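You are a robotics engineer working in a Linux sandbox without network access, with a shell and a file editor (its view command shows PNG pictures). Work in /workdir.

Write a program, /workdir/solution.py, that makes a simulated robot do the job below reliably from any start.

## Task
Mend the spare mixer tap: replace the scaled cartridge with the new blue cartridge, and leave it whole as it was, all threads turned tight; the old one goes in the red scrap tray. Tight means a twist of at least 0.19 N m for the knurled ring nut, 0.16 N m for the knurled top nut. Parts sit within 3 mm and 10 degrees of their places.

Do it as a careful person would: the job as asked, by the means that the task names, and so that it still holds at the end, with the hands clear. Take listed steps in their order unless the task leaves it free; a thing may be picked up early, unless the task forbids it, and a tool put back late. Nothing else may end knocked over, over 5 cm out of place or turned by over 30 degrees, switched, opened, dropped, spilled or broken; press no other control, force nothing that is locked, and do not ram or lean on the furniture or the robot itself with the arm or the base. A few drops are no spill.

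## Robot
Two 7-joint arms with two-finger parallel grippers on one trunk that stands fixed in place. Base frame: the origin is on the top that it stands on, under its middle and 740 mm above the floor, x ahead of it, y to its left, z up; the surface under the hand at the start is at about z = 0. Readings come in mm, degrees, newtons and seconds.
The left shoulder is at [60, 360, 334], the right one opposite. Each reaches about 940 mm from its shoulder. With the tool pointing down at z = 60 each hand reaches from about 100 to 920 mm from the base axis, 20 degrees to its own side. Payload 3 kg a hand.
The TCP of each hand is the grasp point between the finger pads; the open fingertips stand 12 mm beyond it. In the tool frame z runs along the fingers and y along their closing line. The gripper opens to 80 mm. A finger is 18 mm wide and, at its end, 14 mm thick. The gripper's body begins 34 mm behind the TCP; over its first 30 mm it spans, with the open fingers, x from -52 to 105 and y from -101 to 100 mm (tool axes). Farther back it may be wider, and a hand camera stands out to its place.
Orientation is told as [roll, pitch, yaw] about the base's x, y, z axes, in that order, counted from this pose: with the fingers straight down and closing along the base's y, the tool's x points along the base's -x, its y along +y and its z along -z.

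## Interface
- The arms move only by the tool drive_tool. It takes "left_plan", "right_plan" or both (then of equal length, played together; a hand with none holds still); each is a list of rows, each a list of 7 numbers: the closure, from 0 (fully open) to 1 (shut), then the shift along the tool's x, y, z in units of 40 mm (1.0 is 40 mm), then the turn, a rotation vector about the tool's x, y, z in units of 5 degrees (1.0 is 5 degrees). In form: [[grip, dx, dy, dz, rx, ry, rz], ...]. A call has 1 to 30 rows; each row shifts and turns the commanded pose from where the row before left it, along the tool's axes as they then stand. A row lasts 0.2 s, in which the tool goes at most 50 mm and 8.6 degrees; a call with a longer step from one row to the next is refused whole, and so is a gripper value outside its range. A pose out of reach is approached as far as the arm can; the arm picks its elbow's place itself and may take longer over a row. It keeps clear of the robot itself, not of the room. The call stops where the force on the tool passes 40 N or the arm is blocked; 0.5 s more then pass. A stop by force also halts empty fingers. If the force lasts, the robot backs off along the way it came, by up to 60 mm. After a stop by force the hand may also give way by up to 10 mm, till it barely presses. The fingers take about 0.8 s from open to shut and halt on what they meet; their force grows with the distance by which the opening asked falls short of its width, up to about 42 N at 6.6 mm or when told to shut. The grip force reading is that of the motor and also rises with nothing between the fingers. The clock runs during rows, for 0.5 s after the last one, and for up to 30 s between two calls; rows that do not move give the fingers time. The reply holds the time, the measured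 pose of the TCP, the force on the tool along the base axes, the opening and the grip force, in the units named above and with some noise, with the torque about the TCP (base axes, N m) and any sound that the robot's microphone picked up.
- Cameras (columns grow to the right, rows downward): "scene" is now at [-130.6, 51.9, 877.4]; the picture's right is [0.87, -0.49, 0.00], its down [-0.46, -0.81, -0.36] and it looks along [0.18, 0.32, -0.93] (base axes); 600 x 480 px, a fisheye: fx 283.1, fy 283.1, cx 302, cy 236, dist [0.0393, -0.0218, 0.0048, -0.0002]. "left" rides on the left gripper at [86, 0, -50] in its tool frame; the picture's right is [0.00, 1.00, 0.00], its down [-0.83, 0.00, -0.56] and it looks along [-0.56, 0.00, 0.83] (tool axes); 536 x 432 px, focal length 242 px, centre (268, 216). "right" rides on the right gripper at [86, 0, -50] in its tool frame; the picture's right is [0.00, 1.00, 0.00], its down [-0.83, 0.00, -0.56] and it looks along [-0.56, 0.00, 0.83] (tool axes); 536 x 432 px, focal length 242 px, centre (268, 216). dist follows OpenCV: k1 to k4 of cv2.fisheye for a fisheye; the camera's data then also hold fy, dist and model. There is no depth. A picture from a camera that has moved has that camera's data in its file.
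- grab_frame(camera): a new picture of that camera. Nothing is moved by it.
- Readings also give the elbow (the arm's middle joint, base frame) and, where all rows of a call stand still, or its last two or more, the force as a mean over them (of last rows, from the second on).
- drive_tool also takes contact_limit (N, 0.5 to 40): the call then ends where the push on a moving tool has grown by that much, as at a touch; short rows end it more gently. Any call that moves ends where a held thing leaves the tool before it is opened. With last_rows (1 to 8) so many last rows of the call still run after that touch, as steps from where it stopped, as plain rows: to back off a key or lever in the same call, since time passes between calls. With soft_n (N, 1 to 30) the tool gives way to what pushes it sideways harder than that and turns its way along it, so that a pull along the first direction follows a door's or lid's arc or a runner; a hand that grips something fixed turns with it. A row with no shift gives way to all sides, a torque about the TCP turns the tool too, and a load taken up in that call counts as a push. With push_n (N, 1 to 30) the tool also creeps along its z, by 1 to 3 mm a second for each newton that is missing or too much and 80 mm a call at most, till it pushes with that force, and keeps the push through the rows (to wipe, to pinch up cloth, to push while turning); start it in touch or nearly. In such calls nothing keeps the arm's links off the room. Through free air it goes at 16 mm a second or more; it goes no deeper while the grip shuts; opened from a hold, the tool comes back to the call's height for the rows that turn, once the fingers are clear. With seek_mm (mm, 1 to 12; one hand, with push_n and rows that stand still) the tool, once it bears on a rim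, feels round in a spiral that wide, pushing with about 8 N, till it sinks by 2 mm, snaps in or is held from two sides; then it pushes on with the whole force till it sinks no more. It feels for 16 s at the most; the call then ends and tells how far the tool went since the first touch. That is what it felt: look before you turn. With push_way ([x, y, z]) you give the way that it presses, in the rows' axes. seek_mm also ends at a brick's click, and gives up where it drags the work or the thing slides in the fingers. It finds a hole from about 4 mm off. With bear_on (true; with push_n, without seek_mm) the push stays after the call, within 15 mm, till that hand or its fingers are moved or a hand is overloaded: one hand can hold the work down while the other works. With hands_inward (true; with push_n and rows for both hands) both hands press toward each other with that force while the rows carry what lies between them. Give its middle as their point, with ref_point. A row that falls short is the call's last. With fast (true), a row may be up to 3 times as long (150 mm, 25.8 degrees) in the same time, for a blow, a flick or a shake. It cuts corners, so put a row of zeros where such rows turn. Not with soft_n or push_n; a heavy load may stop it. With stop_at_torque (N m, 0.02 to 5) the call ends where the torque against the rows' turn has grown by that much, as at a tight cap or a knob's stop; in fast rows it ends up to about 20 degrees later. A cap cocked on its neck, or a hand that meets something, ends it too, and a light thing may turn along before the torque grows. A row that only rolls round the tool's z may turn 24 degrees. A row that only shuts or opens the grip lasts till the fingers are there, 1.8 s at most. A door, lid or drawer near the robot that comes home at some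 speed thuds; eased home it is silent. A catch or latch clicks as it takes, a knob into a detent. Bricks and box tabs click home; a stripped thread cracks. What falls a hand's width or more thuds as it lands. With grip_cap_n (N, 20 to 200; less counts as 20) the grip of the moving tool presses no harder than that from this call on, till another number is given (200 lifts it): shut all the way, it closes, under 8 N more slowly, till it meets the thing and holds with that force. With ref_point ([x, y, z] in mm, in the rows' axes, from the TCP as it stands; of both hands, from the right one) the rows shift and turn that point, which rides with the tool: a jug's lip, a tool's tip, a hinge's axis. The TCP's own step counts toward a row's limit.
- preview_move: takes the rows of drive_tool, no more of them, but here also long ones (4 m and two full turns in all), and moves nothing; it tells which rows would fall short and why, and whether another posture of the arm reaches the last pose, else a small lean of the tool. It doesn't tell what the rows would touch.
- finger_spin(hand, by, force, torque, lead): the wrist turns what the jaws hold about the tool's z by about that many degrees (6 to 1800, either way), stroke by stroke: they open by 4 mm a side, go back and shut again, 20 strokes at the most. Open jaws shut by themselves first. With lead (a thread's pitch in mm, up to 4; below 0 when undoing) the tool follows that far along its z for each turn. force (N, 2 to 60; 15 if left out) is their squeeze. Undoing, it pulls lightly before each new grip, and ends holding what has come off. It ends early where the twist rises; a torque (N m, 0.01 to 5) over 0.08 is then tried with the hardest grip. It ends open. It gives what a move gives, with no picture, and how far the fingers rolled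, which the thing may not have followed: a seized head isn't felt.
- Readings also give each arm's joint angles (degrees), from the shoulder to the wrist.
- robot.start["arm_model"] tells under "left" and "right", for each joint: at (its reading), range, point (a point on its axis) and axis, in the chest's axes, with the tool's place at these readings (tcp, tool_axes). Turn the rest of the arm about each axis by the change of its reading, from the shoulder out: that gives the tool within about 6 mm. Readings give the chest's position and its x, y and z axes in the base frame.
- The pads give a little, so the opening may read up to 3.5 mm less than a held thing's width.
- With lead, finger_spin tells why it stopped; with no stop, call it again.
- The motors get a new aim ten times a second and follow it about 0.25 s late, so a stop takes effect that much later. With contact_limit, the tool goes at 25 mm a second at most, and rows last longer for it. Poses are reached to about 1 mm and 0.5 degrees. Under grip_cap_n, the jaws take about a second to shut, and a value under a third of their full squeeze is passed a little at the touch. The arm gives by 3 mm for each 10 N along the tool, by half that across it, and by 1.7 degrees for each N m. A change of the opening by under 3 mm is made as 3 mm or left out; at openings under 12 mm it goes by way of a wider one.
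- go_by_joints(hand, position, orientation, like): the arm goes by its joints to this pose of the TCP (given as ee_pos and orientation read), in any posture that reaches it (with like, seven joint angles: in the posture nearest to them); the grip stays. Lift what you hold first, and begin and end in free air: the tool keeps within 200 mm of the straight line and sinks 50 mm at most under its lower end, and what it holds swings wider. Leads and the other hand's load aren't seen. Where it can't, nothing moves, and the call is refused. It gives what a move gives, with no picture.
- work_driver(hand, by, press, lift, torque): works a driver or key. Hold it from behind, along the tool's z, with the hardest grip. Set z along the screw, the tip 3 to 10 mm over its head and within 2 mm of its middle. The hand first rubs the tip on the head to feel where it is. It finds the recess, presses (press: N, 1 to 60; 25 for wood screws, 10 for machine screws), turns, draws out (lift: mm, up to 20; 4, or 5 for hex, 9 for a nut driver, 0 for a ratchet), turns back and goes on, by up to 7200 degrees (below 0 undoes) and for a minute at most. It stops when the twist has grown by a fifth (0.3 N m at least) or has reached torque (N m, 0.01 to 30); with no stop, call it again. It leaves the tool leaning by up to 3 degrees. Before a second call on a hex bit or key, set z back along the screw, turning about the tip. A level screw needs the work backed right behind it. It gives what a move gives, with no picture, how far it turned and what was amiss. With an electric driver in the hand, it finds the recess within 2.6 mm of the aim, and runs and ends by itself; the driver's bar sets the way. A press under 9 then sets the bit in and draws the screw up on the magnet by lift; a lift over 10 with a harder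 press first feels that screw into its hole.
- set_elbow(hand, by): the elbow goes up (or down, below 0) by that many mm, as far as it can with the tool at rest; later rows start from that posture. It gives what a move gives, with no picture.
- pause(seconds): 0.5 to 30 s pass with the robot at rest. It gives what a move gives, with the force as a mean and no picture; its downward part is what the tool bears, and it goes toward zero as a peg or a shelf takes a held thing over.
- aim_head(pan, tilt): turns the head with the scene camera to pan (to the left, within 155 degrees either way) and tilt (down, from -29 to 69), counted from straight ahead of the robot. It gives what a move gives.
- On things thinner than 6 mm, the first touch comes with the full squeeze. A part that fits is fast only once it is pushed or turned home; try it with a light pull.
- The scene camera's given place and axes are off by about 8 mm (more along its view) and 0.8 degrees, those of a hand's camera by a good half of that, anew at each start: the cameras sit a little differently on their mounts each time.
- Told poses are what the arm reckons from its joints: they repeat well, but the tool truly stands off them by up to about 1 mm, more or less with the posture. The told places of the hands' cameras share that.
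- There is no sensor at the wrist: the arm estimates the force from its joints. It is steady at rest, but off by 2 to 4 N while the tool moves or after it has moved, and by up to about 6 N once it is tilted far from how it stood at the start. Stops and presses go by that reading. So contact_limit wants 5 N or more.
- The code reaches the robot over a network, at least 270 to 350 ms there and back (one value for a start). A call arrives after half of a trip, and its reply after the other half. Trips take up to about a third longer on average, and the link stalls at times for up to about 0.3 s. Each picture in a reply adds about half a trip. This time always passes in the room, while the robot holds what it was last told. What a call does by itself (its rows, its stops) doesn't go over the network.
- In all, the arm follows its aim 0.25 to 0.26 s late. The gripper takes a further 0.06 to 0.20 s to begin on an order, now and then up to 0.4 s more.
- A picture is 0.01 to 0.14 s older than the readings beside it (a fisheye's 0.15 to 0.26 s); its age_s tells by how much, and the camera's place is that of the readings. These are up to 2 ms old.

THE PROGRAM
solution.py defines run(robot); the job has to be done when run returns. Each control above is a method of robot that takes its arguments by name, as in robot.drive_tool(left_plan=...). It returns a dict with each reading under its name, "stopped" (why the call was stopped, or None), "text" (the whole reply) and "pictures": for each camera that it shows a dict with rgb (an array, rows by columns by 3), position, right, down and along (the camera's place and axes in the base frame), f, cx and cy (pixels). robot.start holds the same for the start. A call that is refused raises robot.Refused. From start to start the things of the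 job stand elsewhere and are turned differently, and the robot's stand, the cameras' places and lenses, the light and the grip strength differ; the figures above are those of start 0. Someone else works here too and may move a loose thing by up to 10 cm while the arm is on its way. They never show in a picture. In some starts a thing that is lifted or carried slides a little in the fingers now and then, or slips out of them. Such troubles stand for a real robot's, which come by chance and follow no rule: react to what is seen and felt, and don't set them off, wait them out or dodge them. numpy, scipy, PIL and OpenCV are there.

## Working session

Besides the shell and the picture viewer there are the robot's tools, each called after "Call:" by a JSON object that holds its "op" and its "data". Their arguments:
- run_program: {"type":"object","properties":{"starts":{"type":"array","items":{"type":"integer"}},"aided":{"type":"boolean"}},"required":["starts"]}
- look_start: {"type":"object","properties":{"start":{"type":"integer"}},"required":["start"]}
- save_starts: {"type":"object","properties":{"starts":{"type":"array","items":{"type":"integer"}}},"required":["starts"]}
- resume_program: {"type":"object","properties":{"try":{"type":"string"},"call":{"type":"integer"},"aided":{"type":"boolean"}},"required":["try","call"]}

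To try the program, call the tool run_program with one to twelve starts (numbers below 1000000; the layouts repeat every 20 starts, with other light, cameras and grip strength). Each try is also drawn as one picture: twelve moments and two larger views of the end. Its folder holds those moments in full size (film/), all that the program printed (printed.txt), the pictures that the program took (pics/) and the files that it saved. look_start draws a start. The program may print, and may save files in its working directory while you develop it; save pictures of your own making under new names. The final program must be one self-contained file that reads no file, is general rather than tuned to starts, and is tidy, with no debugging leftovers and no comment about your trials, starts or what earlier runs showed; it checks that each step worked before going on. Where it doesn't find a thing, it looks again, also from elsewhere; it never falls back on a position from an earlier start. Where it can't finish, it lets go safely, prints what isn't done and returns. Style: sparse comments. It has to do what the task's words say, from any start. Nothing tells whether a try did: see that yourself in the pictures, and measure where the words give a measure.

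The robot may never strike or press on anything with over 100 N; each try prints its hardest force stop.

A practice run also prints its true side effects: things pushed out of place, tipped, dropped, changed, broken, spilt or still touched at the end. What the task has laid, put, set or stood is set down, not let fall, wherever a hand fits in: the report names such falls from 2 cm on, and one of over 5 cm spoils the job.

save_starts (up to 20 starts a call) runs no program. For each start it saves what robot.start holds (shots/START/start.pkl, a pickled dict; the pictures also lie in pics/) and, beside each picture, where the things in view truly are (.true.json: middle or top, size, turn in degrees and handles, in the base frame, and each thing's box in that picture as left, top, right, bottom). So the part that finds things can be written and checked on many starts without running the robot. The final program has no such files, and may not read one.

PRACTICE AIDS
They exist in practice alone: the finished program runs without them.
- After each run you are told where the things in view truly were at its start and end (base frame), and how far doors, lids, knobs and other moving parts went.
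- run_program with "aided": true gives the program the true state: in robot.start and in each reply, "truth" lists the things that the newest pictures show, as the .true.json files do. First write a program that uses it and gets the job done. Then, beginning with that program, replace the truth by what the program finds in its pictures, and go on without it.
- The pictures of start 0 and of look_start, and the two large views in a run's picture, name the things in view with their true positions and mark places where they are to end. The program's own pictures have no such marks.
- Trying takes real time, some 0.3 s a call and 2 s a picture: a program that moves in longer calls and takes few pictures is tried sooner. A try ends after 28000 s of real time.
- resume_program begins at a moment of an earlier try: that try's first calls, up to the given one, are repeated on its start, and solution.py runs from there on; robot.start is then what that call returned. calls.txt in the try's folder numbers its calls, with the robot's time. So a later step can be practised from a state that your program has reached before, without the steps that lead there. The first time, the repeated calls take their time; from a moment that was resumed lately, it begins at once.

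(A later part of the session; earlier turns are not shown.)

```bash
cd /workdir && sed -n 1,330p src/p6_job.py
```

```text
class Workplace:
    """The two arms and what is known of the bench: looking round, and travelling over it."""

    PARKED = [-140, 15, 0, 110, 0, 55, 0]

    def __init__(self, robot):
        self.robot = robot
        self.left, self.right = self.arms = [Arm(robot, "left"), Arm(robot, "right")]
        self.left.pair = self.right.pair = self.arms
        self.worker, self.bumps = self.right, 0
        self.bench = Bench()
        self.nut = Part("top nut", [(12, 0), (11.6, 12.6)], 15, 3.3, round_holds(14, 23.3), 143, 137.4, 133, 0)
        self.lever = Part("lever", [(18.5, 0), (18.6, 14.3), (17.3, 16.3)], 16.3, 5, LEVER_HOLDS, 143, 117, 117, 16,
                          [np.r_[BAR, BAR - Z * 6]])
        self.dome = Part("dome", [(25.7, 0), (25, 20.3), (13.8, 27)], 27, 24, round_holds(22, 50.5), 107, 90.3, 89, 30)
        self.ring = Part("ring nut", [(23.2, 0), (23, 15), (13.3, 15.3)], 15, 20, round_holds(14.5, 45.7), 104, 97, 92, 37)
        self.old, self.new = cartridge("old cartridge"), cartridge("new cartridge")

    def station(self, arm, azimuth, radius=430, z=400):
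        """Two pictures, side by side, from high over the bench."""
        arm.swing(at(arm.shoulder + heading(azimuth) * radius, z), azimuth, 25, 380)
        first = arm.look()
        arm.move(arm.aim_p + arm.aim_R[:, 1] * 35)
        return first, arm.look()

    def waiting(self, arm):
        """Where a hand waits, high over the bench, for the other one."""
        return at(arm.shoulder + (heading(20) * 470 if arm is self.right else heading(-25) * 380), 410)

    def park_left(self):
        self.left.swing(at(self.left.shoulder + heading(125) * 520, 380), 125, 0, 330)
        self.left.take_posture(self.PARKED)

    def use(self, arm):
        """Bring this arm out, with the other one out of its way."""
        left, right = self.arms
        if arm is left and self.worker is right:
            self.go(right, at(right.shoulder + heading(45) * 560, 380), 45)
            right.take_posture(right.posture(self.waiting(right), 20))
            left.take_posture(left.posture(at(left.shoulder + heading(125) * 520, 380), 125))
        elif arm is right and self.worker is left:
            self.park_left()
        self.worker = arm
        return arm

    def seek(self, views, find, name):
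        """What find makes of the views; till it finds its thing, more are taken from elsewhere."""
        left, right = self.arms
        others = [(right, 52, 540), (right, 25, 540), (left, 20, 380), (left, -25, 380), (left, 55, 380)]
        while (found := find()) is None:
            if not others:
                raise Failed(f"the {name} was not found")
            arm, azimuth, radius = others.pop(0)
            views.append(self.station(self.use(arm), azimuth, radius, 380)[0])
        return found

    def survey(self):
        """Find the tap, the tray and the new cartridge, and map all else that stands on the bench."""
        left, right = self.arms
        pairs = [self.station(right, 10)] + [self.station(left, azimuth) for azimuth in (-40, 0, 35, 70)]
        self.park_left()
        pairs += [self.station(right, azimuth) for azimuth in (38, 66)]
        views = [first for first, _ in pairs]
        for arm in self.arms:
            calibrate(arm, views)

        def tap():
            rough, score = spot(views, "wood", 15, 58, 35, lambda grid: grid[..., 0] > 100)
            note("wood", score)
            if score < 0.1:
                return None
            azimuth = bearing(rough - self.use(right).shoulder)
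            right.swing(at(right.shoulder + heading(55) * 500, 300), azimuth - 85, 0, 300)
            for twist in (-175, -90, 0, 88):
                right.swing(at(rough, 230), azimuth - twist, 0, 230)
                views.append(right.look())
            return find_tap(self.arms, views, views[-4:], rough)

        def tray():
            rough, score = spot(views, "red", 10, 55, 35)
            pose, share = locate(views, TRAY, "red", [np.r_[rough, yaw] for yaw in (0, 45, 90, 135)], [10, 10, 0, 30], (10, 6, 3, 2))
            note("red", score, share)
            return pose if score > 0.25 and share > 0.12 else None

        def new():
            rough, score = spot(views, "blue", 25, 17, 22)
            note("blue", score)
            return locate(views, CARTRIDGE_TOP, "blue", [np.r_[rough, 0]], [8, 8, 0, 0], (6, 4, 2))[0] if score > 0.25 else None

        self.tap = self.seek(views, tap, "tap")
        self.axis, self.spout = at(self.tap, 0), self.tap[3]
        self.azimuth = bearing(self.axis - right.shoulder)
        self.tray, self.new.pose = self.seek(views, tray, "tray"), self.seek(views, new, "new cartridge")
        for view in views:
            self.bench.carve(view)
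        for pair in pairs:
            self.bench.measure(*pair)
        for name, pieces, pose in (("tap", TAP, self.tap), ("spout", SPOUT, self.tap), ("tray", TRAY_SHELL, self.tray),
                                   (self.new.name, self.new.pieces, self.new.pose)):
            self.bench.put(name, placed(pieces, pose))
        self.bench.conclude([arm.shoulder for arm in self.arms])
        self.chart_tap(self.nut)

    def chart_tap(self, top):
        """Map the tap with all its parts up to this one."""
        pieces = [drum(26, 0, 148), box(0, 100, -14, 14, 0, 130)] if top in (self.nut, self.lever) else [drum(26, 0, 143)]
        self.bench.put("spindle", placed(pieces, self.tap) if top else [])

    def floor(self, places):
        """The height of the board or the tray's floor at these places, else that of the bench."""
        board, tray = (self.bench.footprint(*placed(pieces, pose)) for pieces, pose in ((BOARD, self.tap), (TRAY, self.tray)))
        return np.maximum(17.0 * board, 4.0 * tray)[self.bench.cells(places)]

    def by_spout(self, points, margin=0.0):
        """Which points lie under, in or over the spout."""
        local = (points - self.axis) @ rot(Z * self.spout)
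        return (np.abs(local[..., 1]) < 10.5 + margin) & (local[..., 0] > 25) & (local[..., 0] < 144 + margin)

    def lack(self, arm, poses, margin):
        """How much higher the hand and its load must go to pass through these poses."""
        points = hand_points(arm.opening)
        if arm.load:
            points = np.r_[points, arm.load.carried()]
        points = np.concatenate([points @ R.T + p for p, R in poses])
        forearm = np.concatenate([arm.forearm(p, R) for p, R in poses])
        return max(0.0, 15 - self.bench.room(points, margin), 15 - self.bench.headroom(forearm), 85 - points[:, 2].min())

    def straighten(self, arm):
        """Bring an elbow that has strayed sideways back over the arm's line."""
        elbow = arm.chain(arm.q)[3][3] - arm.shoulder
        if abs(np.cross(heading(bearing(arm.p - arm.shoulder)), elbow)[2]) < 50 or arm.cramped(arm.p):
            return
        for _ in range(4):
            goal = arm.posture(arm.aim_p, arm.yaw, arm.lean, 0.1)
            if goal is None:
                return
            lack = self.lack(arm, [arm.chain(q)[:2] for q in np.linspace(arm.q, goal, 15)], 25)
            if not lack:
                try:
                    return arm.take_posture(goal)
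                except self.robot.Refused:
                    lack = 40
            arm.move(arm.aim_p + Z * min(lack + 20, 120))

    def course(self, arm, p, yaw, lean, variant=0):
        """Poses that lead to a goal over all that stands on the bench and clear of the robot, or None.

        A cramped arm that finds no way backs out first."""
        if arm.posture(p, yaw, lean, 0.25) is None:
            return None
        along, first = arm.route(p, yaw, lean), arm.route(p, yaw, lean, 0)
        routes = sorted([along, first], key=len) + [arm.route(p, yaw, lean, share) for share in (1, 0.5)]
        for poses in routes[variant:] + routes[:variant]:
            need = ndimage.maximum_filter1d([pose[0][2] + self.lack(arm, [pose], 20) for pose in poses], 3)
            heights = np.minimum(np.maximum.accumulate(need), np.maximum.accumulate(need[::-1])[::-1])
            poses = [(at(place, z), R) for (place, R), z in zip(poses, heights)] + [(p, tool(yaw, lean))]
            if arm.can(poses):
                return poses
        if arm.cramped(arm.p) and self.make_room(arm):
            self.straighten(arm)
            return self.course(arm, p, yaw, lean, variant)
        return None

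    def reaches(self, arm, p, yaw, lean=0.0):
        return arm.posture(p, yaw, lean) is not None and self.course(arm, p, yaw, lean) is not None

    def arrives(self, arm, p, yaw, lean, attempts=2):
        """Travel to a pose; false where the arm did not get there."""
        if gap(arm.aim_p, p) < 3 and abs(wrap(arm.yaw - yaw)) + abs(arm.lean - lean) < 3 and arm.move(p, yaw, lean):
            return True
        for attempt in range(attempts):
            self.straighten(arm)
            poses = self.course(arm, p, yaw, lean, attempt)
            if poses and arm.follow(poses[:-1]):
                self.straighten(arm)
                if arm.follow(poses[-1:]):
                    return True
            note("go", str(poses is None), _extra(arm.reply)[:150])
            if poses is None:
                self.make_room(arm)
                continue
            self.bumps += bool(arm.reply["stopped"])
            arm.retrace(poses)
            if self.bumps > 8:
                raise Failed("the arm keeps being stopped on its way")
        return False

    def go(self, arm, p, yaw, lean=0.0):
        if not self.arrives(arm, p, yaw, lean, 4):
            raise Failed("the arm did not get where it was sent")

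    def make_room(self, arm):
        """Go up and toward the middle of the arm's reach, as far as the robot's own body allows."""
        toward = unit(at(arm.shoulder + heading(45 if arm is self.right else 0) * 520 - arm.p, 0))
        for slant, (rise, way) in product((0, 15), ((30, 80), (0, 80), (0, 30), (40, 0))):
            p = arm.aim_p + Z * rise + toward * max(way, slant)
            z = p[2] + self.lack(arm, [(p, arm.aim_R)], 20)
            poses = [(at(place, z), arm.aim_R) for place in (arm.aim_p + toward * slant, p)]
            if arm.can(poses):
                return arm.follow(poses)
        return False

    def views_of(self, place, count=2, aside=0.0, levels=((150, 0), (200, 0), (170, 35), (240, 35), (300, 20))):
        """Pictures of a place from straight above it, or so far aside, each with the hand turned another way."""
        arm = self.worker
        if not arm.load:
            arm = self.use(self.right if gap(place, self.right.shoulder) < 790 else self.left)
            arm.open(80)
        views, used = [], []
        azimuth = bearing(place[:3] - arm.shoulder)
        poses = []
        for more, (z, lean), twist in product((0, 100), levels, (0, -90, 80, -45, 40, -170, -130)):
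            yaw, lean = azimuth - twist, arm.lean if arm.load else lean
            p = at(place[:3] - tool(yaw, lean) @ (View.PLACE - X * (aside + more)), z)
            sight = np.linspace(place[:3] + Z * 10, p + tool(yaw, lean) @ View.PLACE, 40)
            if not self.by_spout(sight[(sight[:, 2] > 45) & (sight[:, 2] < 82)], 8).any():
                poses.append((p, yaw, lean))
        for p, yaw, lean in sorted(poses, key=lambda pose: arm.cramped(pose[0]) > 40):
            if len(views) < count and all(abs(wrap(yaw - other)) > 35 for other in used):
                if not self.lack(arm, [(p, tool(yaw, lean))], 10) and self.reaches(arm, p, yaw, lean) and self.arrives(arm, p, yaw, lean):
                    views.append(arm.look())
                    used.append(yaw)
        return views


class Handler(Workplace):
    """Finding loose parts, picking them up and standing them down."""

    ROOMY, NARROW = (20, 15, 10, 5), (0, -5, -10)
    MEETING = np.array([485.0, 0.0, 440.0])

    def mark(self, part, pose):
        part.pose = pose
        self.bench.put(part.name, [] if pose is None else placed(part.pieces, pose))

    def sightings(self, views, part, reach):
        """Poses within reach of its last one in which the views may show a part as it lies now, each with its score."""
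        near, yaws = part.pose, np.arange(0, 360, 10) if part.pitch == 90 else part.pose[3:]
        grid, scores = likeness(views, part.flats, near, reach, yaws)
        taken = np.maximum(self.bench.under(grid, part.usual.width * 0.3, part.name, "spout") > self.floor(grid) + 3,
                           0.5 * self.by_spout(np.dstack([grid, grid[..., 0] * 0])))
        foreign = ndimage.minimum_filter(self.bench.seen, 5)[self.bench.cells(grid)] > 0
        score, found = scores.max(0) - 0.3 * taken - foreign, []
        peaks = np.argwhere(score == ndimage.maximum_filter(score, 15))
        for i, j in sorted(peaks, key=lambda peak: -score[tuple(peak)])[:4]:
            start = np.r_[grid[i, j], self.floor(grid[i, j]), yaws[scores[:, i, j].argmax()]]
            pose, share = locate(views, part.outline, None, [start], [3, 3, 0, 6 * (part.pitch == 90)], (6, 4, 2))
            blue, brass, spindle = (max(view.sample(colour(view, kind), view.project(placed([points], pose)[0])).mean() for view in views)
                                    for kind, points in (("blue", part.skin), ("brass", part.skin), ("brass", part.spindle)))
            share += 0.3 * ramp(spindle, 0.1, 0.4) * (part in (self.old, self.new)) - 0.5 * ((brass > 0.33) != (part is self.ring))
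            if (blue > 0.3) == (part is self.new):
                found.append((share + score[i, j], pose, part.pitch))
        return found

    def spy(self, views, part, reach=125, any_way=False):
        """The pose of a part within reach of where it was last, or None; with any_way it may have tipped over."""
        was, found = part.pitch, []
        for pitch in part.holds if any_way else [was]:
            part.lie(pitch)
            bias = 0.25 * (part is self.ring and pitch == 180) - 0.2 * (any_way and pitch == 90)
            found += [(score + bias + 0.15 * (gap(pose, part.pose) < 6) * (not any_way), pose, pitch)
                      for score, pose, pitch in self.sightings(views, part, reach)]
        found.sort(key=lambda entry: -entry[0])
        note("spy", part, views, found)
        for score, pose, pitch in found:
            if score < 0.65:
                break
            part.lie(pitch)
            if part is self.lever:
                pose[3], share = bar_angle(views, pose, range(0, 360, 5))
                note("bar", part, views, pose, share)
                if any_way and share < 0.35:
                    continue
                if any_way:
                    part.lie(0 if dotted(views, pose) else 180)
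            return pose
        return part.lie(was)

    def search(self, part):
        """Find a part from above: where it was last, and then round about and however it may lie; gives the views."""
        views, last = [], part.pose
        for shift in [None] * (not part.fallen) + [[0, 0], [0, 130], [0, -130], [120, 0], [-120, 0]]:
            if shift is None:
                views = close = self.views_of(last)
                pose = self.spy(close, part) if close else None
            else:
                part.fallen, part.pose = True, last
                views += self.views_of(last[:3] + at(shift, 0), 1, 0, ((230, 30), (280, 20), (230, 0)))
                pose = self.spy(views, part, 180 + 60 * any(shift), True) if views else None
            if pose is not None and (part.fallen or gap(pose, last) > 30):
                self.mark(part, pose)
                close = self.views_of(pose, 2, 45 * part.fallen)
                views += close
                pose = self.spy(close or views, part, 25, part.fallen)
                if pose is not None and part.fallen and not part.pitch:
                    part.pose, close = pose, self.views_of(pose) or views
                    pose = self.spy(close, part, 10)
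            if pose is not None:
                if part is self.new and not part.pitch:
                    pose[3] = lug_angle(close or views, pose)
                    note("lug", part, close, pose, 0)
                if part.fallen or gap(pose, last) > 4:
                    part.grasp, part.hidden = None, False
                part.sure, part.fallen = True, False
                self.mark(part, pose)
                return close or views
        self.mark(part, None)
        part.pose = last
        raise Failed(f"the {part.name} was not found")

    def ways_out(self, part, yaw):
        """How far a part has to be drawn toward this bearing, or away from it, before it can be lifted past the spout."""
        points = placed([part.points], part.pose)[0]
        if not self.by_spout(points[points[:, 2] < 47]).any():
            return [0]
        ways = []
        for backs in (np.arange(0, 130, 5), -np.arange(0, 130, 5)):
            path = points + np.outer(backs, heading(yaw))[:, None]
            overlaps = (self.bench.under(path, 0, part.name, "spout") > part.pose[2] + 4).sum(1)
            free = ~self.by_spout(path, 6).any(1) & (np.maximum.accumulate(overlaps) <= overlaps[0])
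            ways += list(backs[free][:5:4])
        return ways

    def has_room(self, hand, way, part, margin):
        """Whether the hand, its points given at the grasp, can come down a way back from there and go in level."""
        bench, least = self.bench, 5 if margin > 0 else 1
        if bench.room(hand + way, margin, part.name) <= least or hand[FINGERS:, 2].min() < 4:
            return False
```

```bash
cd /workdir && sed -n 330,700p src/p6_job.py
```

```text
            return False
        low = (hand[:, 2] < 41) & (np.arange(len(hand)) < FINGERS)
        path = hand + np.linspace(0 * way, way, int(np.linalg.norm(way) / 10), False)[:, None]
        return all(min(bench.room(points[~low], margin, part.name), bench.room(points[low], margin, part.name, "spout")) > least
                   for points in path)

    def grasps(self, arm, part, spots, leans=(0,), margins=ROOMY):
        """The grasps in which the open hand has room, at spots (place, yaw, way back); each with its worth, the best first."""
        options, play = [], 16 if margins[0] > 0 else 8
        for p, yaw, back in spots:
            if any(tried.arm is arm and abs(wrap(yaw - tried.yaw)) < 25 for tried in part.shunned):
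                continue
            points, way = hand_points(part.gape(yaw, play)), heading(yaw) * back
            skew = abs(wrap(yaw - part.pose[3], 180)) if part.hold.skewed and part.pose is not None else 0
            for lean in leans:
                hand = points @ tool(yaw, lean).T + p
                margin = next((margin for margin in margins if self.has_room(hand, way, part, margin)), None)
                if margin is None or self.bench.headroom(arm.forearm(p + way, tool(yaw, lean))) <= 5:
                    continue
                if arm.posture(p, yaw, lean) is not None and arm.posture(p + way + Z * 60, yaw, lean, 0.5) is not None:
                    effort = 0.5 * abs(lean) + 0.3 * skew + 0.1 * abs(back) + 0.02 * abs(wrap(yaw - bearing(p - arm.shoulder)))
                    options.append((margin - effort, Grasp(arm, yaw, lean, back, play)))
        return sorted(options, key=lambda option: -option[0])

    def goals(self, arm, part, turn, lean):
        """Poses of the tool, turned and leant so against a part, that put it where it belongs; the best first."""
        if part is self.old:
            spots = sorted(([x, y, 0] for x in (-26, -13, 0, 13, 26) for y in (-16, 0, 16)), key=np.linalg.norm)
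            points = part.carried()
            for margin in (20, 10, 5):
                for p in spots @ rot(Z * self.tray[3]).T + at(self.tray, 4 + part.grip):
                    yaws = [yaw for yaw in self.tray[3] + np.arange(0, 360, 22.5)
                            if self.bench.under(points @ tool(yaw, lean).T + p, 5, part.name).max() <= 4]
                    for _, grasp in self.grasps(arm, part, product([p], yaws, [0]), [lean], [margin])[:6]:
                        yield p, grasp.yaw
            return
        p = at(self.axis, part.rest + part.grip)
        yaws = {self.lever: [self.spout + turn], self.nut: [], self.ring: []}.get(part, [self.spout + 90 + turn])
        if part is not self.lever:
            yaws += [bearing(p - arm.shoulder) - twist for twist in (92, 2, -45, 45, -90, 135, -135, 180)]
        for yaw in yaws:
            if arm.posture(p, yaw, lean) is not None:
                yield p, yaw

    def serves(self, arm, part, turn, lean):
        """Whether a grasp will do for what comes next."""
        part.held(turn, lean)
        if part.hold is not part.usual:
            return True
        if part.pitch:
            return self.meeting(arm, part) is not None
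        return next(self.goals(arm, part, turn, lean), None) is not None

    def choose_grasp(self, part, margins=ROOMY):
        """A grasp with which a part can be taken and brought on, or None."""
        facing = part.pose[3]
        spots = [(part.target(yaw), yaw, back) for yaw in facing + np.add.outer([0, 180], part.hold.turns).ravel()
                 for back in self.ways_out(part, yaw)]
        leans = [0, 15, -15, 30, -30, 42, -42] + [48] * (margins is self.NARROW or any(back for _, _, back in spots))
        for arm in (self.right, self.left):
            options = self.grasps(arm, part, spots, leans, margins)
            if part is self.new and not part.pitch:
                keyed = lambda grasp: arm.posture(at(self.axis, 120), self.spout + 90 + grasp.yaw - facing, grasp.lean) is not None
                options.sort(key=lambda option: -option[0] - 7 * keyed(option[1]))
            if part.grasp and part.grasp.arm is arm and part.hold is part.usual:
                options = self.grasps(arm, part, [(part.target(part.grasp.yaw), part.grasp.yaw, 0)], [part.grasp.lean], (5, 0)) + options
            serving = {}
            for _, grasp in options[:80]:
                _, yaw, lean, back, _ = grasp
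                key = (lean, 0 if part.hold.turns is ROUND else yaw)
                if key not in serving:
                    serving[key] = self.serves(arm, part, yaw - facing, lean)
                if serving[key] and self.reaches(self.use(arm), part.target(yaw) + heading(yaw) * back, yaw, lean):
                    return grasp
        return None

    def shut(self, arm, part, force=200):
        before = arm.opening
        arm.drive(arm.jaws(0), grip_cap_n=force)
        return part.width - 2.5 < arm.opening < (before - 5 if part.hold.skewed else part.width + 2.5)

    def hold(self, arm, part, pose):
        """Note that the arm holds the part that stood in this pose."""
        if part.hold.skewed:
            facing = pose[3] + wrap(arm.yaw - pose[3], 180)
            pose = np.r_[at(arm.p - part.spot(arm.yaw, facing), pose[2]), facing]
        part.offset, part.turn = arm.R.T @ (pose[:3] - arm.p) * [1, 0, 1], arm.R.T @ rot(Z * pose[3])
        arm.load, part.hang, part.raised, part.shunned = part, arm.p[2] - pose[2], 0.0, []
        part.sure = part.fallen = part.hidden = False
        self.mark(part, None)
        note("hold", part, arm)

    def seize(self, part, grasp):
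        """Come down on a part, take hold and lift it a little; false where that did not work."""
        arm, yaw, lean, back, play = grasp
        tips = 12 * np.cos(np.radians(lean)) + 9 * np.sin(np.radians(abs(lean)))
        p, way = part.target(yaw) + Z * max(tips + 2 - part.grip, 0), heading(yaw) * back
        pose, above = part.pose, arm.aim_p
        if arm.feel(p + way + Z * 3, 5, 9) or back and arm.feel(p + Z * 3, 4, 9):
            part.shunned.append(grasp)
        else:
            arm.settle(p, tool(yaw, lean))
            if self.shut(arm, part):
                self.hold(arm, part, pose)
                if not any(arm.feel(goal, 5, 25) for goal in [p + Z * 4, p + way + Z * 4] * bool(back) + [p + way + Z * 25]):
                    return True
                arm.move(at(arm.aim_p, p[2]))
                part.shunned.append(grasp)
                self.mark(part, pose)
            arm.open(min(max(arm.opening, part.width) + play, 80))
        arm.move(at(above, arm.aim_p[2]))
        arm.move(above)
        return False

    def pick(self, part, grasp):
        """Go over a part, see that it is still there, and take it; false where it is not."""
        arm, yaw, lean, back, play = grasp
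        self.use(arm).open(part.gape(yaw, play))
        if not self.arrives(arm, part.target(yaw) + heading(yaw) * back + Z * 60, yaw, lean):
            part.shunned.append(grasp)
            return False
        seen = self.spy([arm.look()], part, 15)
        if seen is not None:
            off, turned = gap(seen, part.pose), abs(wrap(seen[3] - part.pose[3]))
            if off > 6 or part is not self.nut and not part.pitch and (off > 2 or turned > 4 or not part.grasp):
                self.mark(part, seen)
            there = off < 6 and turned < 8
        else:
            # The hand's own view may be blocked: trust a part that was found unmoved after the last such miss.
            there, part.hidden = part.hidden, True
        if there and self.seize(part, grasp):
            return True
        part.sure = False
        return False

    def draw_out(self, part, margins):
        """Move a hemmed-in part to a free place by one of its spare holds; false where there is no way."""
        try:
            for part.hold in part.holds[part.pitch][1:]:
                grasp = self.choose_grasp(part, margins)
                if grasp:
                    part.held(grasp.yaw - part.pose[3], grasp.lean)
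                    place = self.free_place(grasp.arm, part, grasp.lean)
                    note("draw_out", part.name, str((part.hold[:3], margins, grasp[1:], place)))
                    if place:
                        if self.pick(part, grasp):
                            self.lay_aside(grasp.arm, part, place)
                            part.tried.append(place[0])
                        part.sure, part.grasp = False, None
                        return True
            return False
        finally:
            if not self.worker.load:
                part.hold = part.usual

    def meeting(self, giver, part):
        """How the other hand can take a part, held as it fell, from its top side, or None.

        Gives that hand's turn and lean against the part, its pose in the giver's axes, and the postures they start from."""
        taker, hold = self.arms[giver is self.left], part.holds[0][0]
        upright = part.turn @ part.axes
        spot = part.carried(part.foot + part.axes @ Z * (hold.grip + 1.5))
        square = bearing(upright.T @ Y) - 90 * (part.hold.turns is not ROUND)
        giving, taking = hand_points(part.width + 16), hand_points(hold.width + 16)
        for lean, turn, tilt in product((0, 15, -15, 30, -30, 42, -42), (square, square + 180), (30, 55, 5)):
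            R = upright @ tool(turn, lean)
            points = np.array([taking @ R.T + spot - R[:, 2] * way for way in (0, 20, 40)])
            apart = np.linalg.norm(points[:, :, None] - giving, axis=3)
            apart[:, :FINGERS, :FINGERS] = np.inf
            if apart.min() < 13:
                continue
            across = unit(Z - R[:, 2])
            between = unit(np.cross(np.cross(across, Z + R[:, 2] + X * 0.01), across))
            way, down = unit(taker.shoulder - giver.shoulder), rot(Y * -tilt) @ -Z
            frame = np.array([way, down, np.cross(way, down)]).T @ [across, between, np.cross(across, between)]
            postures = [arm.solve(self.MEETING - axes[:, 2] * back, axes, -30 * np.sign(arm.shoulder[1]), 0, 0.6)
                        for back in (110, 0) for arm, axes in ((giver, frame), (taker, frame @ R))]
            if all(q is not None for q in postures):
                return turn, lean, spot, R, postures[:2]
        return None

    def turn_over(self, giver, part):
        """Stand up a part that is held as it fell, by passing it to the other hand."""
        plan = self.meeting(giver, part)
        if plan is None:
            return self.lay_aside(giver, part)
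        turn, lean, spot, R, postures = plan
        taker, hold = self.arms[giver is self.left], part.holds[0][0]
        leans, reached = {giver: giver.lean, taker: lean}, []
        note("plan", part.name, part.pitch, giver.side, giver.lean, turn, lean, postures[0], postures[1])
        self.use(self.left).swing(self.waiting(self.left), -25, 0, 380)
        taker.open(hold.width + 16)
        with suppress(Dropped):
            for arm, q in zip(leans, postures):
                arm.take_posture(q)
                reached.append((arm, arm.aim_p))
            giver.settle(giver.aim_p + giver.aim_R[:, 2] * 110, giver.aim_R)
            p, R = giver.p + giver.R @ spot, giver.R @ R
            taker.settle(p - R[:, 2] * 50, R)
            if taker.thrust(50, 5, contact_limit=9):
                taker.settle(p, R)
                taker.drive(taker.jaws(0), grip_cap_n=200)
                note("handover", taker.opening, giver.opening)
                if abs(taker.opening - hold.width) < 3:
                    giver.open(min(giver.opening + 16, 80))
                    part.lie(0)
                    part.held(turn, lean)
                    taker.load = part
                else:
                    taker.open(min(max(taker.opening, hold.width) + 16, 80))
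        for arm, p in sorted(reached, key=lambda entry: bool(entry[0].load)):
            with suppress(Dropped):
                arm.follow([(p, arm.aim_R)])
        for arm in self.arms:
            p = self.waiting(arm)
            postures = (arm.posture(p, bearing(p - arm.shoulder) + twist, leans[arm] * bool(arm.load), 0.25) for twist in (0, 90, -90, 180))
            with suppress(Dropped):
                arm.take_posture(next((q for q in postures if q is not None), arm.q))
        for arm in self.arms:
            if arm.load:
                self.lay_aside(self.use(arm), part)
        part.sure, part.fallen = False, True

    def ready(self, part):
        """Find a part, stand it up and bring it into the open as far as needed; gives the grasp to take it with."""
        for _ in range(12):
            if not part.sure or part is self.nut:
                self.search(part)
            for margins in (self.ROOMY, self.NARROW):
                grasp = self.choose_grasp(part, margins)
                note("choice", part.name, part.pitch, margins, str(grasp and grasp[1:]))
                if grasp or self.draw_out(part, margins):
                    break
            else:
                break
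            if grasp and not part.pitch:
                return grasp
            if grasp and self.pick(part, grasp):
                self.turn_over(grasp.arm, part)
        raise Failed(f"the {part.name} lies where it cannot be taken")

    def take(self, part):
        """Pick a part up from the bench, upright; gives the arm that holds it."""
        for _ in range(8):
            grasp = self.ready(part)
            if self.pick(part, grasp):
                return grasp.arm
        raise Failed(f"the {part.name} could not be picked up")

    def hazard(self, part):
        """For each cell, how much of the free bench round it lies too near the mast, the left arm's foot or the spout for a grasp."""
        bench = self.bench
        mast, foot = (np.linalg.norm(bench.xy - place[:2], axis=2) for place in (0 * X, self.left.shoulder))
        free = bench.heights(part.width / 2, part.name, "spout") == 0
        tight = (np.abs(mast - 80) < 22) | free & ((foot < 150) | self.by_spout(np.dstack([bench.xy, 0 * mast]), 20))
        bad, total = (cv2.filter2D(mask.astype(np.float32), -1, disc(100 / bench.CELL)) for mask in (tight, tight | free))
        return bad / (total + 0.01)

    def free_place(self, arm, part, lean):
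        """The tool's place and yaw that put a part on a free place near the tap, with room for its usual hold, or None."""
        bench, fingers, usual = self.bench, hand_points(part.width + 16), part.usual
        touch, low = (-(points @ tool(0, lean).T)[:, 2].min() for points in (part.carried(), fingers))
        if low > touch + 10:
            return None
        if part.hold is not usual:
            turn = bearing(part.turn[1]) - 90
            turn -= wrap(turn, 180) * (usual.turns is not ROUND)
            fingers = np.r_[fingers, part.carried(hand_points(usual.width + 16) @ tool(turn).T + [usual.shift, 0, usual.grip])]
        free = bench.heights(part.width / 2 + 5, part.name)[::2, ::2] == 0
        places = np.c_[bench.xy[::2, ::2][free], np.full(free.sum(), max(touch, low + 1.5))]
        away, right, left = (np.linalg.norm((places - point)[:, :2], axis=1)
                             for point in (self.axis, self.right.shoulder, self.left.shoulder))
        cost = away + 9 * np.maximum(np.abs(right - 580) - 150, 0) + 700 * self.hazard(part)[::2, ::2][free]
        cost += (3 * np.maximum(215 - left, 0) if arm is self.right else 9 * np.maximum(300 - left, 0)) + arm.cramped(places) ** 2 / 13
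        cost += sum(400 * (np.linalg.norm(places - place, axis=1) < 50) for place in part.tried)
        cost[(places[:, 0] > 570) | (away > 520) | (right < 300)] = np.inf
        order = np.argsort(cost)[:1200]
        places, cost = places[order], cost[order]
        yaws = np.arange(0, 360, 15)
        costs = np.full((len(yaws), len(places)), np.inf)
        for row, yaw in zip(costs, yaws):
            R = tool(yaw, lean)
            hand, foot = places[:, None] + fingers @ R.T, places[:, None] + part.carried() @ R.T
            clear = bench.headroom(arm.forearm(places, R)) > 20
            for margin in (8, 15, 25):
                bare = bench.under(foot, min(margin + 4, 18), part.name).max(1) == 0
                fits = clear & bare & (bench.room(hand, margin, part.name) > 5)
                row[fits] = cost[fits] - 3 * margin
        for _ in range(400):
            row, column = np.unravel_index(costs.argmin(), costs.shape)
            if not np.isfinite(costs[row, column]):
                break
            p, yaw = places[column], yaws[row]
            if self.reaches(arm, p, yaw, lean):
                return p, yaw
            costs[np.ix_(np.abs(wrap(yaws - yaw)) < 20, np.linalg.norm(places - p, axis=1) < 22)] = np.inf
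        return None

    def parking(self, arm, part, lean):
        place = self.free_place(arm, part, lean)
        if place is None:
            raise Failed(f"there is no room for the {part.name}")
        return place

    def share_out(self):
        """Choose a place on the bench for each part that comes off, the largest first."""
        self.bench.put("scrap", placed([drum(20, 0, 78)], self.tray))
        self.places = {}
        for part in (self.lever, self.dome, self.ring, self.nut):
            p, yaw = self.places[part] = self.parking(self.right, part, 0)
            fingers = box(-10, 10, -part.width / 2 - 22, part.width / 2 + 22, 0, 1)
            self.bench.put(f"place of {part.name}", placed(part.pieces + [fingers], np.r_[at(p, 0), yaw]))
        self.bench.put("scrap", [])

    def set_down(self, arm, part, p, yaw):
        """Lower the held part till it stands at p, and let go; false where something else was in the way."""
        above, slack = arm.aim_p, 25 if part.hold.skewed else 16 if part is self.lever else 10
        note("carry", part, arm)
        if arm.feel(p + Z * slack, 5, 9) or not arm.feel(p - Z * 7, 1.5):
            arm.move(above)
            return False
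        note("down", part, arm, p)
        self.mark(part, np.r_[at(arm.p + arm.R @ part.offset, self.floor(p)), bearing(arm.R @ part.turn[:, 0])])
        arm.open(min(max(arm.opening + 8, part.width + 14), 80))
        part.grasp = Grasp(arm, yaw, arm.lean)
        arm.move(p + Z * 60)
        seen = self.spy([arm.look()], part, 15)
        part.sure = seen is not None and gap(seen, part.pose) < 6
        return True

    def lay_aside(self, arm, part, place=None):
        """Stand the held part on the bench: at the place given where that is still free, else at another."""
        self.bench.put(f"place of {part.name}", [])
        for attempt in range(3):
            taken = attempt or not place or self.bench.under(place[0], part.width / 2 + 4) > 0
            if taken or not self.grasps(arm, part, [(*place, 0)], [arm.lean]):
                place = self.parking(arm, part, arm.lean)
            p, yaw = place
            if self.arrives(arm, p + Z * 60, yaw, arm.lean) and self.set_down(arm, part, p, yaw):
                return part.sure or self.search(part)
            self.bench.put(f"in the way of {part.name} {attempt}", [drum(40, 0, 80) + at(p, 0)])
        raise Failed(f"the {part.name} could not be set down")


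class Mender(Handler):
    """The work at the tap. A hand's twist is its turn from the line of its arm; it grows as a nut is tightened."""

    STROKE, TIGHT_END, LOOSE_END = 264.0, 92.0, -172.0

    def over_tap(self, opening, twist=None, height=175):
        arm = self.use(self.right)
        if gap(arm.aim_p, self.axis) > 5 or abs(arm.lean) > 1:
            self.go(arm, at(self.axis, height), self.azimuth - (self.TIGHT_END if twist is None else twist))
        else:
            arm.move(at(self.axis, max(height, arm.aim_p[2])))
        arm.drive(arm.jaws(opening) + (arm.roll(twist - self.twist()) if twist is not None else []))
        return arm

    def twist(self):
        return wrap(self.azimuth - self.right.yaw + 40) - 40

    def standing(self, part, press=7):
        """How high above its seat the fingertips feel a part on the tap, or None where it is not there."""
        arm = self.over_tap(part.probe, height=200 if part in (self.old, self.new) else 175)
        home = part.seat + part.height + 12 + self.level
        if not arm.feel(at(self.axis, home + 6), 5, 9):
            arm.feel(at(self.axis, home - 4), 1.2, 7)
        if arm.p[2] < home - 2.5:
            arm.move(at(self.axis, 175))
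            return None
        if press > 7:
```

```bash
cd /workdir && sed -n 700,1051p src/p6_job.py
```

```text
        if press > 7:
            arm.feel(at(self.axis, home - 14), 1.5, press)
            note("press", part, arm)
        part.raised = arm.p[2] - home
        note("standing", part.name, part.raised)
        arm.move(at(self.axis, max(175, arm.p[2] + 15)))
        return part.raised

    def feel_tap(self):
        """Find the tap's axis by gripping the top nut from two sides, and its height by touching it."""
        nut, self.level = self.nut, 0.0
        arm = self.over_tap(nut.width + 14, self.TIGHT_END - 90)
        for twist in (self.TIGHT_END - 90, self.TIGHT_END):
            arm.move(at(self.axis, 160))
            arm.move(arm.aim_p, self.azimuth - twist)
            arm.settle(at(self.axis, nut.seat + nut.grip + 0.5), tool(self.azimuth - twist))
            if not self.shut(arm, nut):
                raise Failed("the top nut was missed")
            arm.drive(arm.still(4))
            across = arm.R[:, 1] * [1, 1, 0]
            self.axis = self.axis + across * (across @ (arm.p - self.axis))
            arm.open(nut.width + 14)
        self.level = self.standing(nut) or 0.0
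        note("axis", self.axis - self.tap[:3])

    def regrip(self, part, z, twist, force=200):
        """Let go of a part on the tap, turn the hand to this twist and take hold again."""
        arm = self.right
        rows = arm.jaws(part.width + 12) + arm.rows([(at(self.axis, z), tool(arm.yaw))]) + arm.roll(twist - self.twist())
        arm.settle(at(self.axis, z), tool(self.azimuth - twist), rows)
        if not self.shut(arm, part, force):
            raise Failed(f"the {part.name} was missed")

    def unscrew(self, part, strokes):
        """Undo a nut; from so many strokes on, try with a light pull whether it has come off."""
        pitch, z = (1.0, 147.3 + max(part.raised, 0)) if part is self.nut else (1.5, 110.8)
        advance = pitch * self.STROKE / 360
        arm = self.over_tap(part.width + 12, self.TIGHT_END)
        for stroke in range(1, 12):
            self.regrip(part, z, self.TIGHT_END)
            arm.drive(arm.roll(-self.STROKE, -advance) + arm.still(2))
            if stroke >= strokes:
                before = arm.p[2]
                arm.drive(arm.rows([(arm.aim_p + Z * 3, arm.aim_R)]) + arm.still(3))
                if arm.p[2] - before > 2.0 and not arm.feel(arm.aim_p + Z * 14, 4, 10):
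                    return self.hold(arm, part, np.r_[arm.p - Z * part.grip, 0])
            z = min(z + advance, part.rest + part.grip) if part is self.nut else z
        raise Failed(f"the {part.name} does not come off")

    def lever_angle(self):
        """The bearing of the lever, seen from straight above the tap."""
        self.over_tap(80)
        views = self.views_of(self.axis, 3 if self.lever.fallen else 2, 0, ((235, 0), (280, 0)))
        angles = self.spout + (np.arange(0, 360, 4) if self.lever.fallen else np.arange(-12, 13, 3))
        angle, share = bar_angle(views, at(self.axis, self.lever.seat + self.lever.raised - 2), angles)
        note("bar", self.lever, None, np.r_[0, 0, 0, angle], share)
        return angle if share > 0.3 else self.spout

    def along_lever(self, facing):
        """The yaw at which the right hand can take the lever on the tap by its hub."""
        for yaw in (facing, facing + 180):
            if self.right.posture(at(self.axis, 150), yaw) is not None:
                return yaw
        raise Failed("the lever is out of reach")

    def lift_off(self, part):
        """Take hold of a part that lies loose or is pushed onto the tap, and draw it up."""
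        arm, yaw, lean = self.use(self.right), self.azimuth - self.TIGHT_END, 0
        facing = self.spout + 90 if part is not self.lever else self.lever_angle() if part.fallen else self.spout
        self.mark(part, np.r_[at(self.axis, part.seat + part.raised), facing])
        if part is self.lever:
            yaw = self.along_lever(facing)
        elif part is not self.dome:
            self.chart_tap(None)
            arm, yaw, lean = (self.choose_grasp(part) or (arm, yaw, lean))[:3]
        self.go(self.use(arm), at(self.axis, 175 + part.raised), yaw, lean)
        arm.open(part.width + 14)
        if not self.seize(part, Grasp(arm, yaw, lean)):
            raise Failed(f"the {part.name} was missed")

    def clear_tap(self, arm, part):
        self.chart_tap({self.nut: self.lever, self.lever: self.dome, self.dome: self.ring, self.ring: self.new}.get(part))
        arm.move(at(arm.aim_p, part.grip + (118 if part in (self.old, self.new) else 158)))
        if arm is self.right and abs(arm.lean) < 1 and self.twist() < -100:
            arm.drive(arm.roll(-40 - self.twist()))

    def fell_on_tap(self, part):
        """After a drop: true where the part is on the tap, else it is looked for."""
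        note("dropped", part, self.worker)
        self.worker.move(at(self.worker.aim_p, max(self.worker.aim_p[2], 120)))
        if not part.pitch and gap(part.pose, self.axis) < 130 and self.standing(part) is not None:
            self.chart_tap(part)
            return True
        with suppress(Failed):
            self.search(part)
        return False

    def remove(self, part, strokes=0):
        """Take a part off the tap and stand it on the bench."""
        for _ in range(4):
            try:
                if part in (self.nut, self.ring):
                    self.unscrew(part, strokes)
                else:
                    self.lift_off(part)
                self.clear_tap(self.worker, part)
                return self.lay_aside(self.worker, part, self.places.pop(part, None))
            except Dropped:
                strokes = 1
                if not self.fell_on_tap(part):
                    return
        raise Failed(f"the {part.name} keeps slipping")

    def find_tray(self, views):
        """Correct the tray's pose by new pictures; true where it has stayed in its place."""
        rough, _ = spot(views, "red", 10, 55, 35, lambda grid: np.linalg.norm(grid - self.tray[:2], axis=2) <= 130)
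        starts = [self.tray] + [np.r_[rough, yaw] for yaw in (0, 45, 90, 135)]
        pose, share = locate(views, TRAY, "red", starts, [10, 10, 0, 30], (10, 6, 3, 2))
        note("tray", views, pose, self.tray, 0, share)
        stayed = gap(pose, self.tray) < 10
        if share > 0.15:
            self.tray = pose
            self.bench.put("tray", placed(TRAY_SHELL, pose))
        return stayed and share > 0.15

    def bin_old(self, arm):
        old = self.old
        for _ in range(4):
            for p, yaw in islice(self.goals(arm, old, 0, arm.lean), 80):
                if self.reaches(arm, p, yaw, arm.lean) and self.arrives(arm, p + Z * 80, yaw, arm.lean):
                    break
            else:
                self.lay_aside(arm, old)
                arm = self.take(old)
                continue
            if self.find_tray([arm.look()]) and self.set_down(arm, old, p, yaw):
                return
            self.find_tray(self.views_of(self.tray))
        raise Failed("the old cartridge could not be put in the tray")

    def scrap(self, inside=True):
        """Draw the old cartridge out, or take it from where it lies, and set it down in the tray."""
        for _ in range(4):
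            try:
                if inside:
                    self.lift_off(self.old)
                    self.clear_tap(self.worker, self.old)
                else:
                    self.take(self.old)
                return self.bin_old(self.worker)
            except Dropped:
                inside = self.fell_on_tap(self.old)
        raise Failed("the old cartridge keeps slipping")

    def empty_tap(self):
        """Scrap the old cartridge; where it has fallen out of reach, it is left till the bench is clearer."""
        try:
            self.scrap()
        except Failed:
            if self.worker.load or self.standing(self.old) is not None:
                raise

    def check_tray(self):
        """See that the old cartridge is in the tray."""
        self.find_tray(self.search(self.old))
        if self.floor(self.old.pose[:3]) != 4:
            self.scrap(False)

    def lower(self, arm, part):
        """Lower the held part till it touches; gives how high above its rest it is then."""
        arm.feel(at(arm.aim_p, part.rest + part.hang - 3.5), 2, 7)
        note("lower", part, arm)
        return arm.p[2] - part.hang - part.rest

    def fit_on(self, arm, part):
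        """Put the held part on the tap and let go; false, with the part still held, where it does not go on."""
        turn, lean = arm.yaw - bearing(arm.aim_R @ part.turn[:, 0]), arm.lean
        for p, yaw in self.goals(arm, part, turn, lean):
            above = at(self.axis, 155) - tool(yaw, lean) @ part.offset
            if self.reaches(arm, p, yaw, lean) and self.arrives(arm, above + Z * 3, yaw, lean):
                break
        else:
            return False
        start = above - Z * 42 * (part is self.new)
        if arm.feel(start, 5, 9):
            arm.move(above + Z * 3)
            return False
        arm.settle(start, tool(yaw, lean))
        note("carry", part, arm)
        height, limit = self.lower(arm, part), 9 if part is self.lever else part.entry - part.rest - 3
        for _ in range(3):
            if height < 2 or part is self.new and height < 22:
                break
            arm.push(arm.still(2), 8, seek_mm=5)
            note("seek", part, arm)
            if part in (self.nut, self.ring) and "held from two sides" in arm.reply["text"]:
                # It is on its thread, though it may have slid in the fingers.
                limit = part.entry - part.rest + 2
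            arm.move(arm.aim_p + Z)
            height, before = self.lower(arm, part), height
            if before - height < 1.5:
                break
        for twiddle in (4, -4, 8, -8) if part is self.lever else ():
            if 9 < height < 22:
                arm.move(arm.aim_p + Z * 2, yaw + twiddle)
                height = self.lower(arm, part)
        if height > limit and not arm.feel(arm.aim_p + Z * 8, 2, 12):
            arm.move(above + Z * 3)
            return False
        part.pose = np.r_[at(self.axis, part.rest + height), arm.yaw - turn]
        arm.open(part.width + 12)
        arm.move(at(arm.aim_p, 175))
        return True

    def seat_cartridge(self):
        """Turn the cartridge, where its lug lies on the tap's rim, till it drops into the slot."""
        new = self.new
        for attempt in range(4):
            height = self.standing(new)
            if height is None or height < 3:
                return height is not None
            new.pose = np.r_[at(self.axis, new.seat + height), new.pose[3]]
            if attempt:
                new.pose[3] = lug_angle(self.views_of(self.axis), new.pose)
            turn = wrap(self.spout + 90 - new.pose[3])
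            arm = self.over_tap(new.width + 12, turn / 2 - 40)
            self.regrip(new, new.pose[2] + new.grip, turn / 2 - 40)
            for twiddle in (0, 11, -11, 22, -22, 33, -33):
                arm.move(at(self.axis, new.pose[2] + new.grip + 2.5))
                arm.drive(arm.roll(twiddle - turn / 2 - 40 - self.twist()))
                if self.lower(arm, new) < 5:
                    break
            arm.open(new.width + 12)
        return False

    def resists(self, twist):
        """Turn on slowly, three times; true where the nut stops the hand with this twist more often than not."""
        arm = self.right
        stops = [not arm.drive(arm.roll(33, 0, 3), stop_at_torque=twist) for _ in range(3)]
        note("torque", str(stops), self.twist())
        return sum(stops) >= 2

    def screw(self, part):
        """Run a nut down briskly, then slowly till it proves tight in two grips running."""
        pitch, strokes, angle, lowest, force, need = (1.0, 5, 264, 147.3, 200, 0.16) if part is self.nut else (1.5, 4, 240, 111.8, 28, 0.19)
        arm, z, proofs = self.over_tap(part.width + 12), part.rest + part.grip, 0
        for stroke in range(strokes):
            self.regrip(part, z, self.LOOSE_END, force)
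            if stroke == 0:
                arm.move(arm.aim_p - Z * 1.5)
            arm.drive(arm.roll(angle, pitch * angle / 360) + arm.still(2))
            z = max(z - pitch * angle / 360, lowest)
        for _ in range(7):
            self.regrip(part, lowest, self.LOOSE_END, force)
            watch = {"stop_at_torque": 0.35} if part is self.ring else {}
            arm.drive(arm.roll(160, 0.3 * pitch, 6 if watch else 10), **watch)
            proofs = proofs + 1 if self.resists(need + 0.08) else 0
            if proofs == 2:
                break
        arm.open(part.width + 12)
        return proofs == 2

    def make_fast(self, part):
        """Bring a part that lies on the tap home, and feel whether it is."""
        if part is self.new:
            return self.seat_cartridge()
        if part in (self.nut, self.ring) and not self.screw(part):
            return False
        height = self.standing(part, 28 if part is self.dome else 7)
        return height is not None and height < 2 and not (part is self.lever and part.fallen)

    def centre_lever(self):
        """Turn the lever, which the tightening drags along within its play, back over the spout."""
        lever, arm = self.lever, self.right
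        for _ in range(2):
            off = wrap(self.lever_angle() - self.spout)
            if abs(off) < 1.7:
                return
            yaw = self.along_lever(self.spout)
            self.go(arm, at(self.axis, 175), yaw)
            arm.open(lever.width + 14)
            arm.settle(at(self.axis, lever.seat + lever.grip + 1), tool(yaw))
            if self.shut(arm, lever, 20):
                arm.drive(arm.roll(off, 0, 0.7) + arm.still(2), stop_at_torque=0.4)
            arm.open(lever.width + 14)

    def rescue(self):
        """See to the parts that have been dropped, while the tap is low and leaves most room."""
        for part in (self.ring, self.dome, self.lever, self.nut):
            if part.grasp is None:
                try:
                    self.ready(part)
                except Failed:
                    if self.worker.load:
                        raise

    def install(self, part):
        for _ in range(5):
            try:
                arm = self.take(part)
                if not self.fit_on(arm, part):
                    self.lay_aside(arm, part)
                    continue
            except Dropped:
                if not self.fell_on_tap(part):
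                    continue
            self.chart_tap(part)
            if self.make_fast(part):
                part.fallen = False
                return self.mark(part, None)
            self.remove(part, 1)
        raise Failed(f"the {part.name} did not go on")

    def steps(self):
        yield "finding the things of the job", self.survey
        yield "choosing places for the parts", self.share_out
        yield "feeling the tap", self.feel_tap
        for part, strokes in ((self.nut, 5), (self.lever, 0), (self.dome, 0), (self.ring, 4)):
            yield f"taking off the {part.name}", partial(self.remove, part, strokes)
        yield "taking out the old cartridge", self.empty_tap
        yield "standing dropped parts up", self.rescue
        for part in (self.new, self.ring, self.dome, self.lever, self.nut):
            yield f"fitting the {part.name}", partial(self.install, part)
        yield "setting the lever straight", self.centre_lever
        yield "seeing the old cartridge into the tray", self.check_tray

    def withdraw(self):
        """Set down what is still held, and lift the open hand clear."""
        arm = self.worker
        if arm.load:
            with suppress(Failed, self.robot.Refused):
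                self.lay_aside(arm, arm.load)
        with suppress(Failed, self.robot.Refused):
            if arm.load:
                arm.feel(at(arm.aim_p, 5), 3, 7)
        with suppress(Failed, self.robot.Refused):
            arm.open(min(arm.opening + 12, 80))
            arm.move(at(arm.aim_p, max(arm.aim_p[2], 220)))


def run(robot):
    mender = Mender(robot)
    steps = list(mender.steps())
    try:
        while steps:
            steps[0][1]()
            steps.pop(0)
        print("The tap is mended.")
    except (Failed, robot.Refused) as trouble:
        print(f"Stopped: {trouble}. Not done:", "; ".join(name for name, _ in steps))
    finally:
        mender.withdraw()
```

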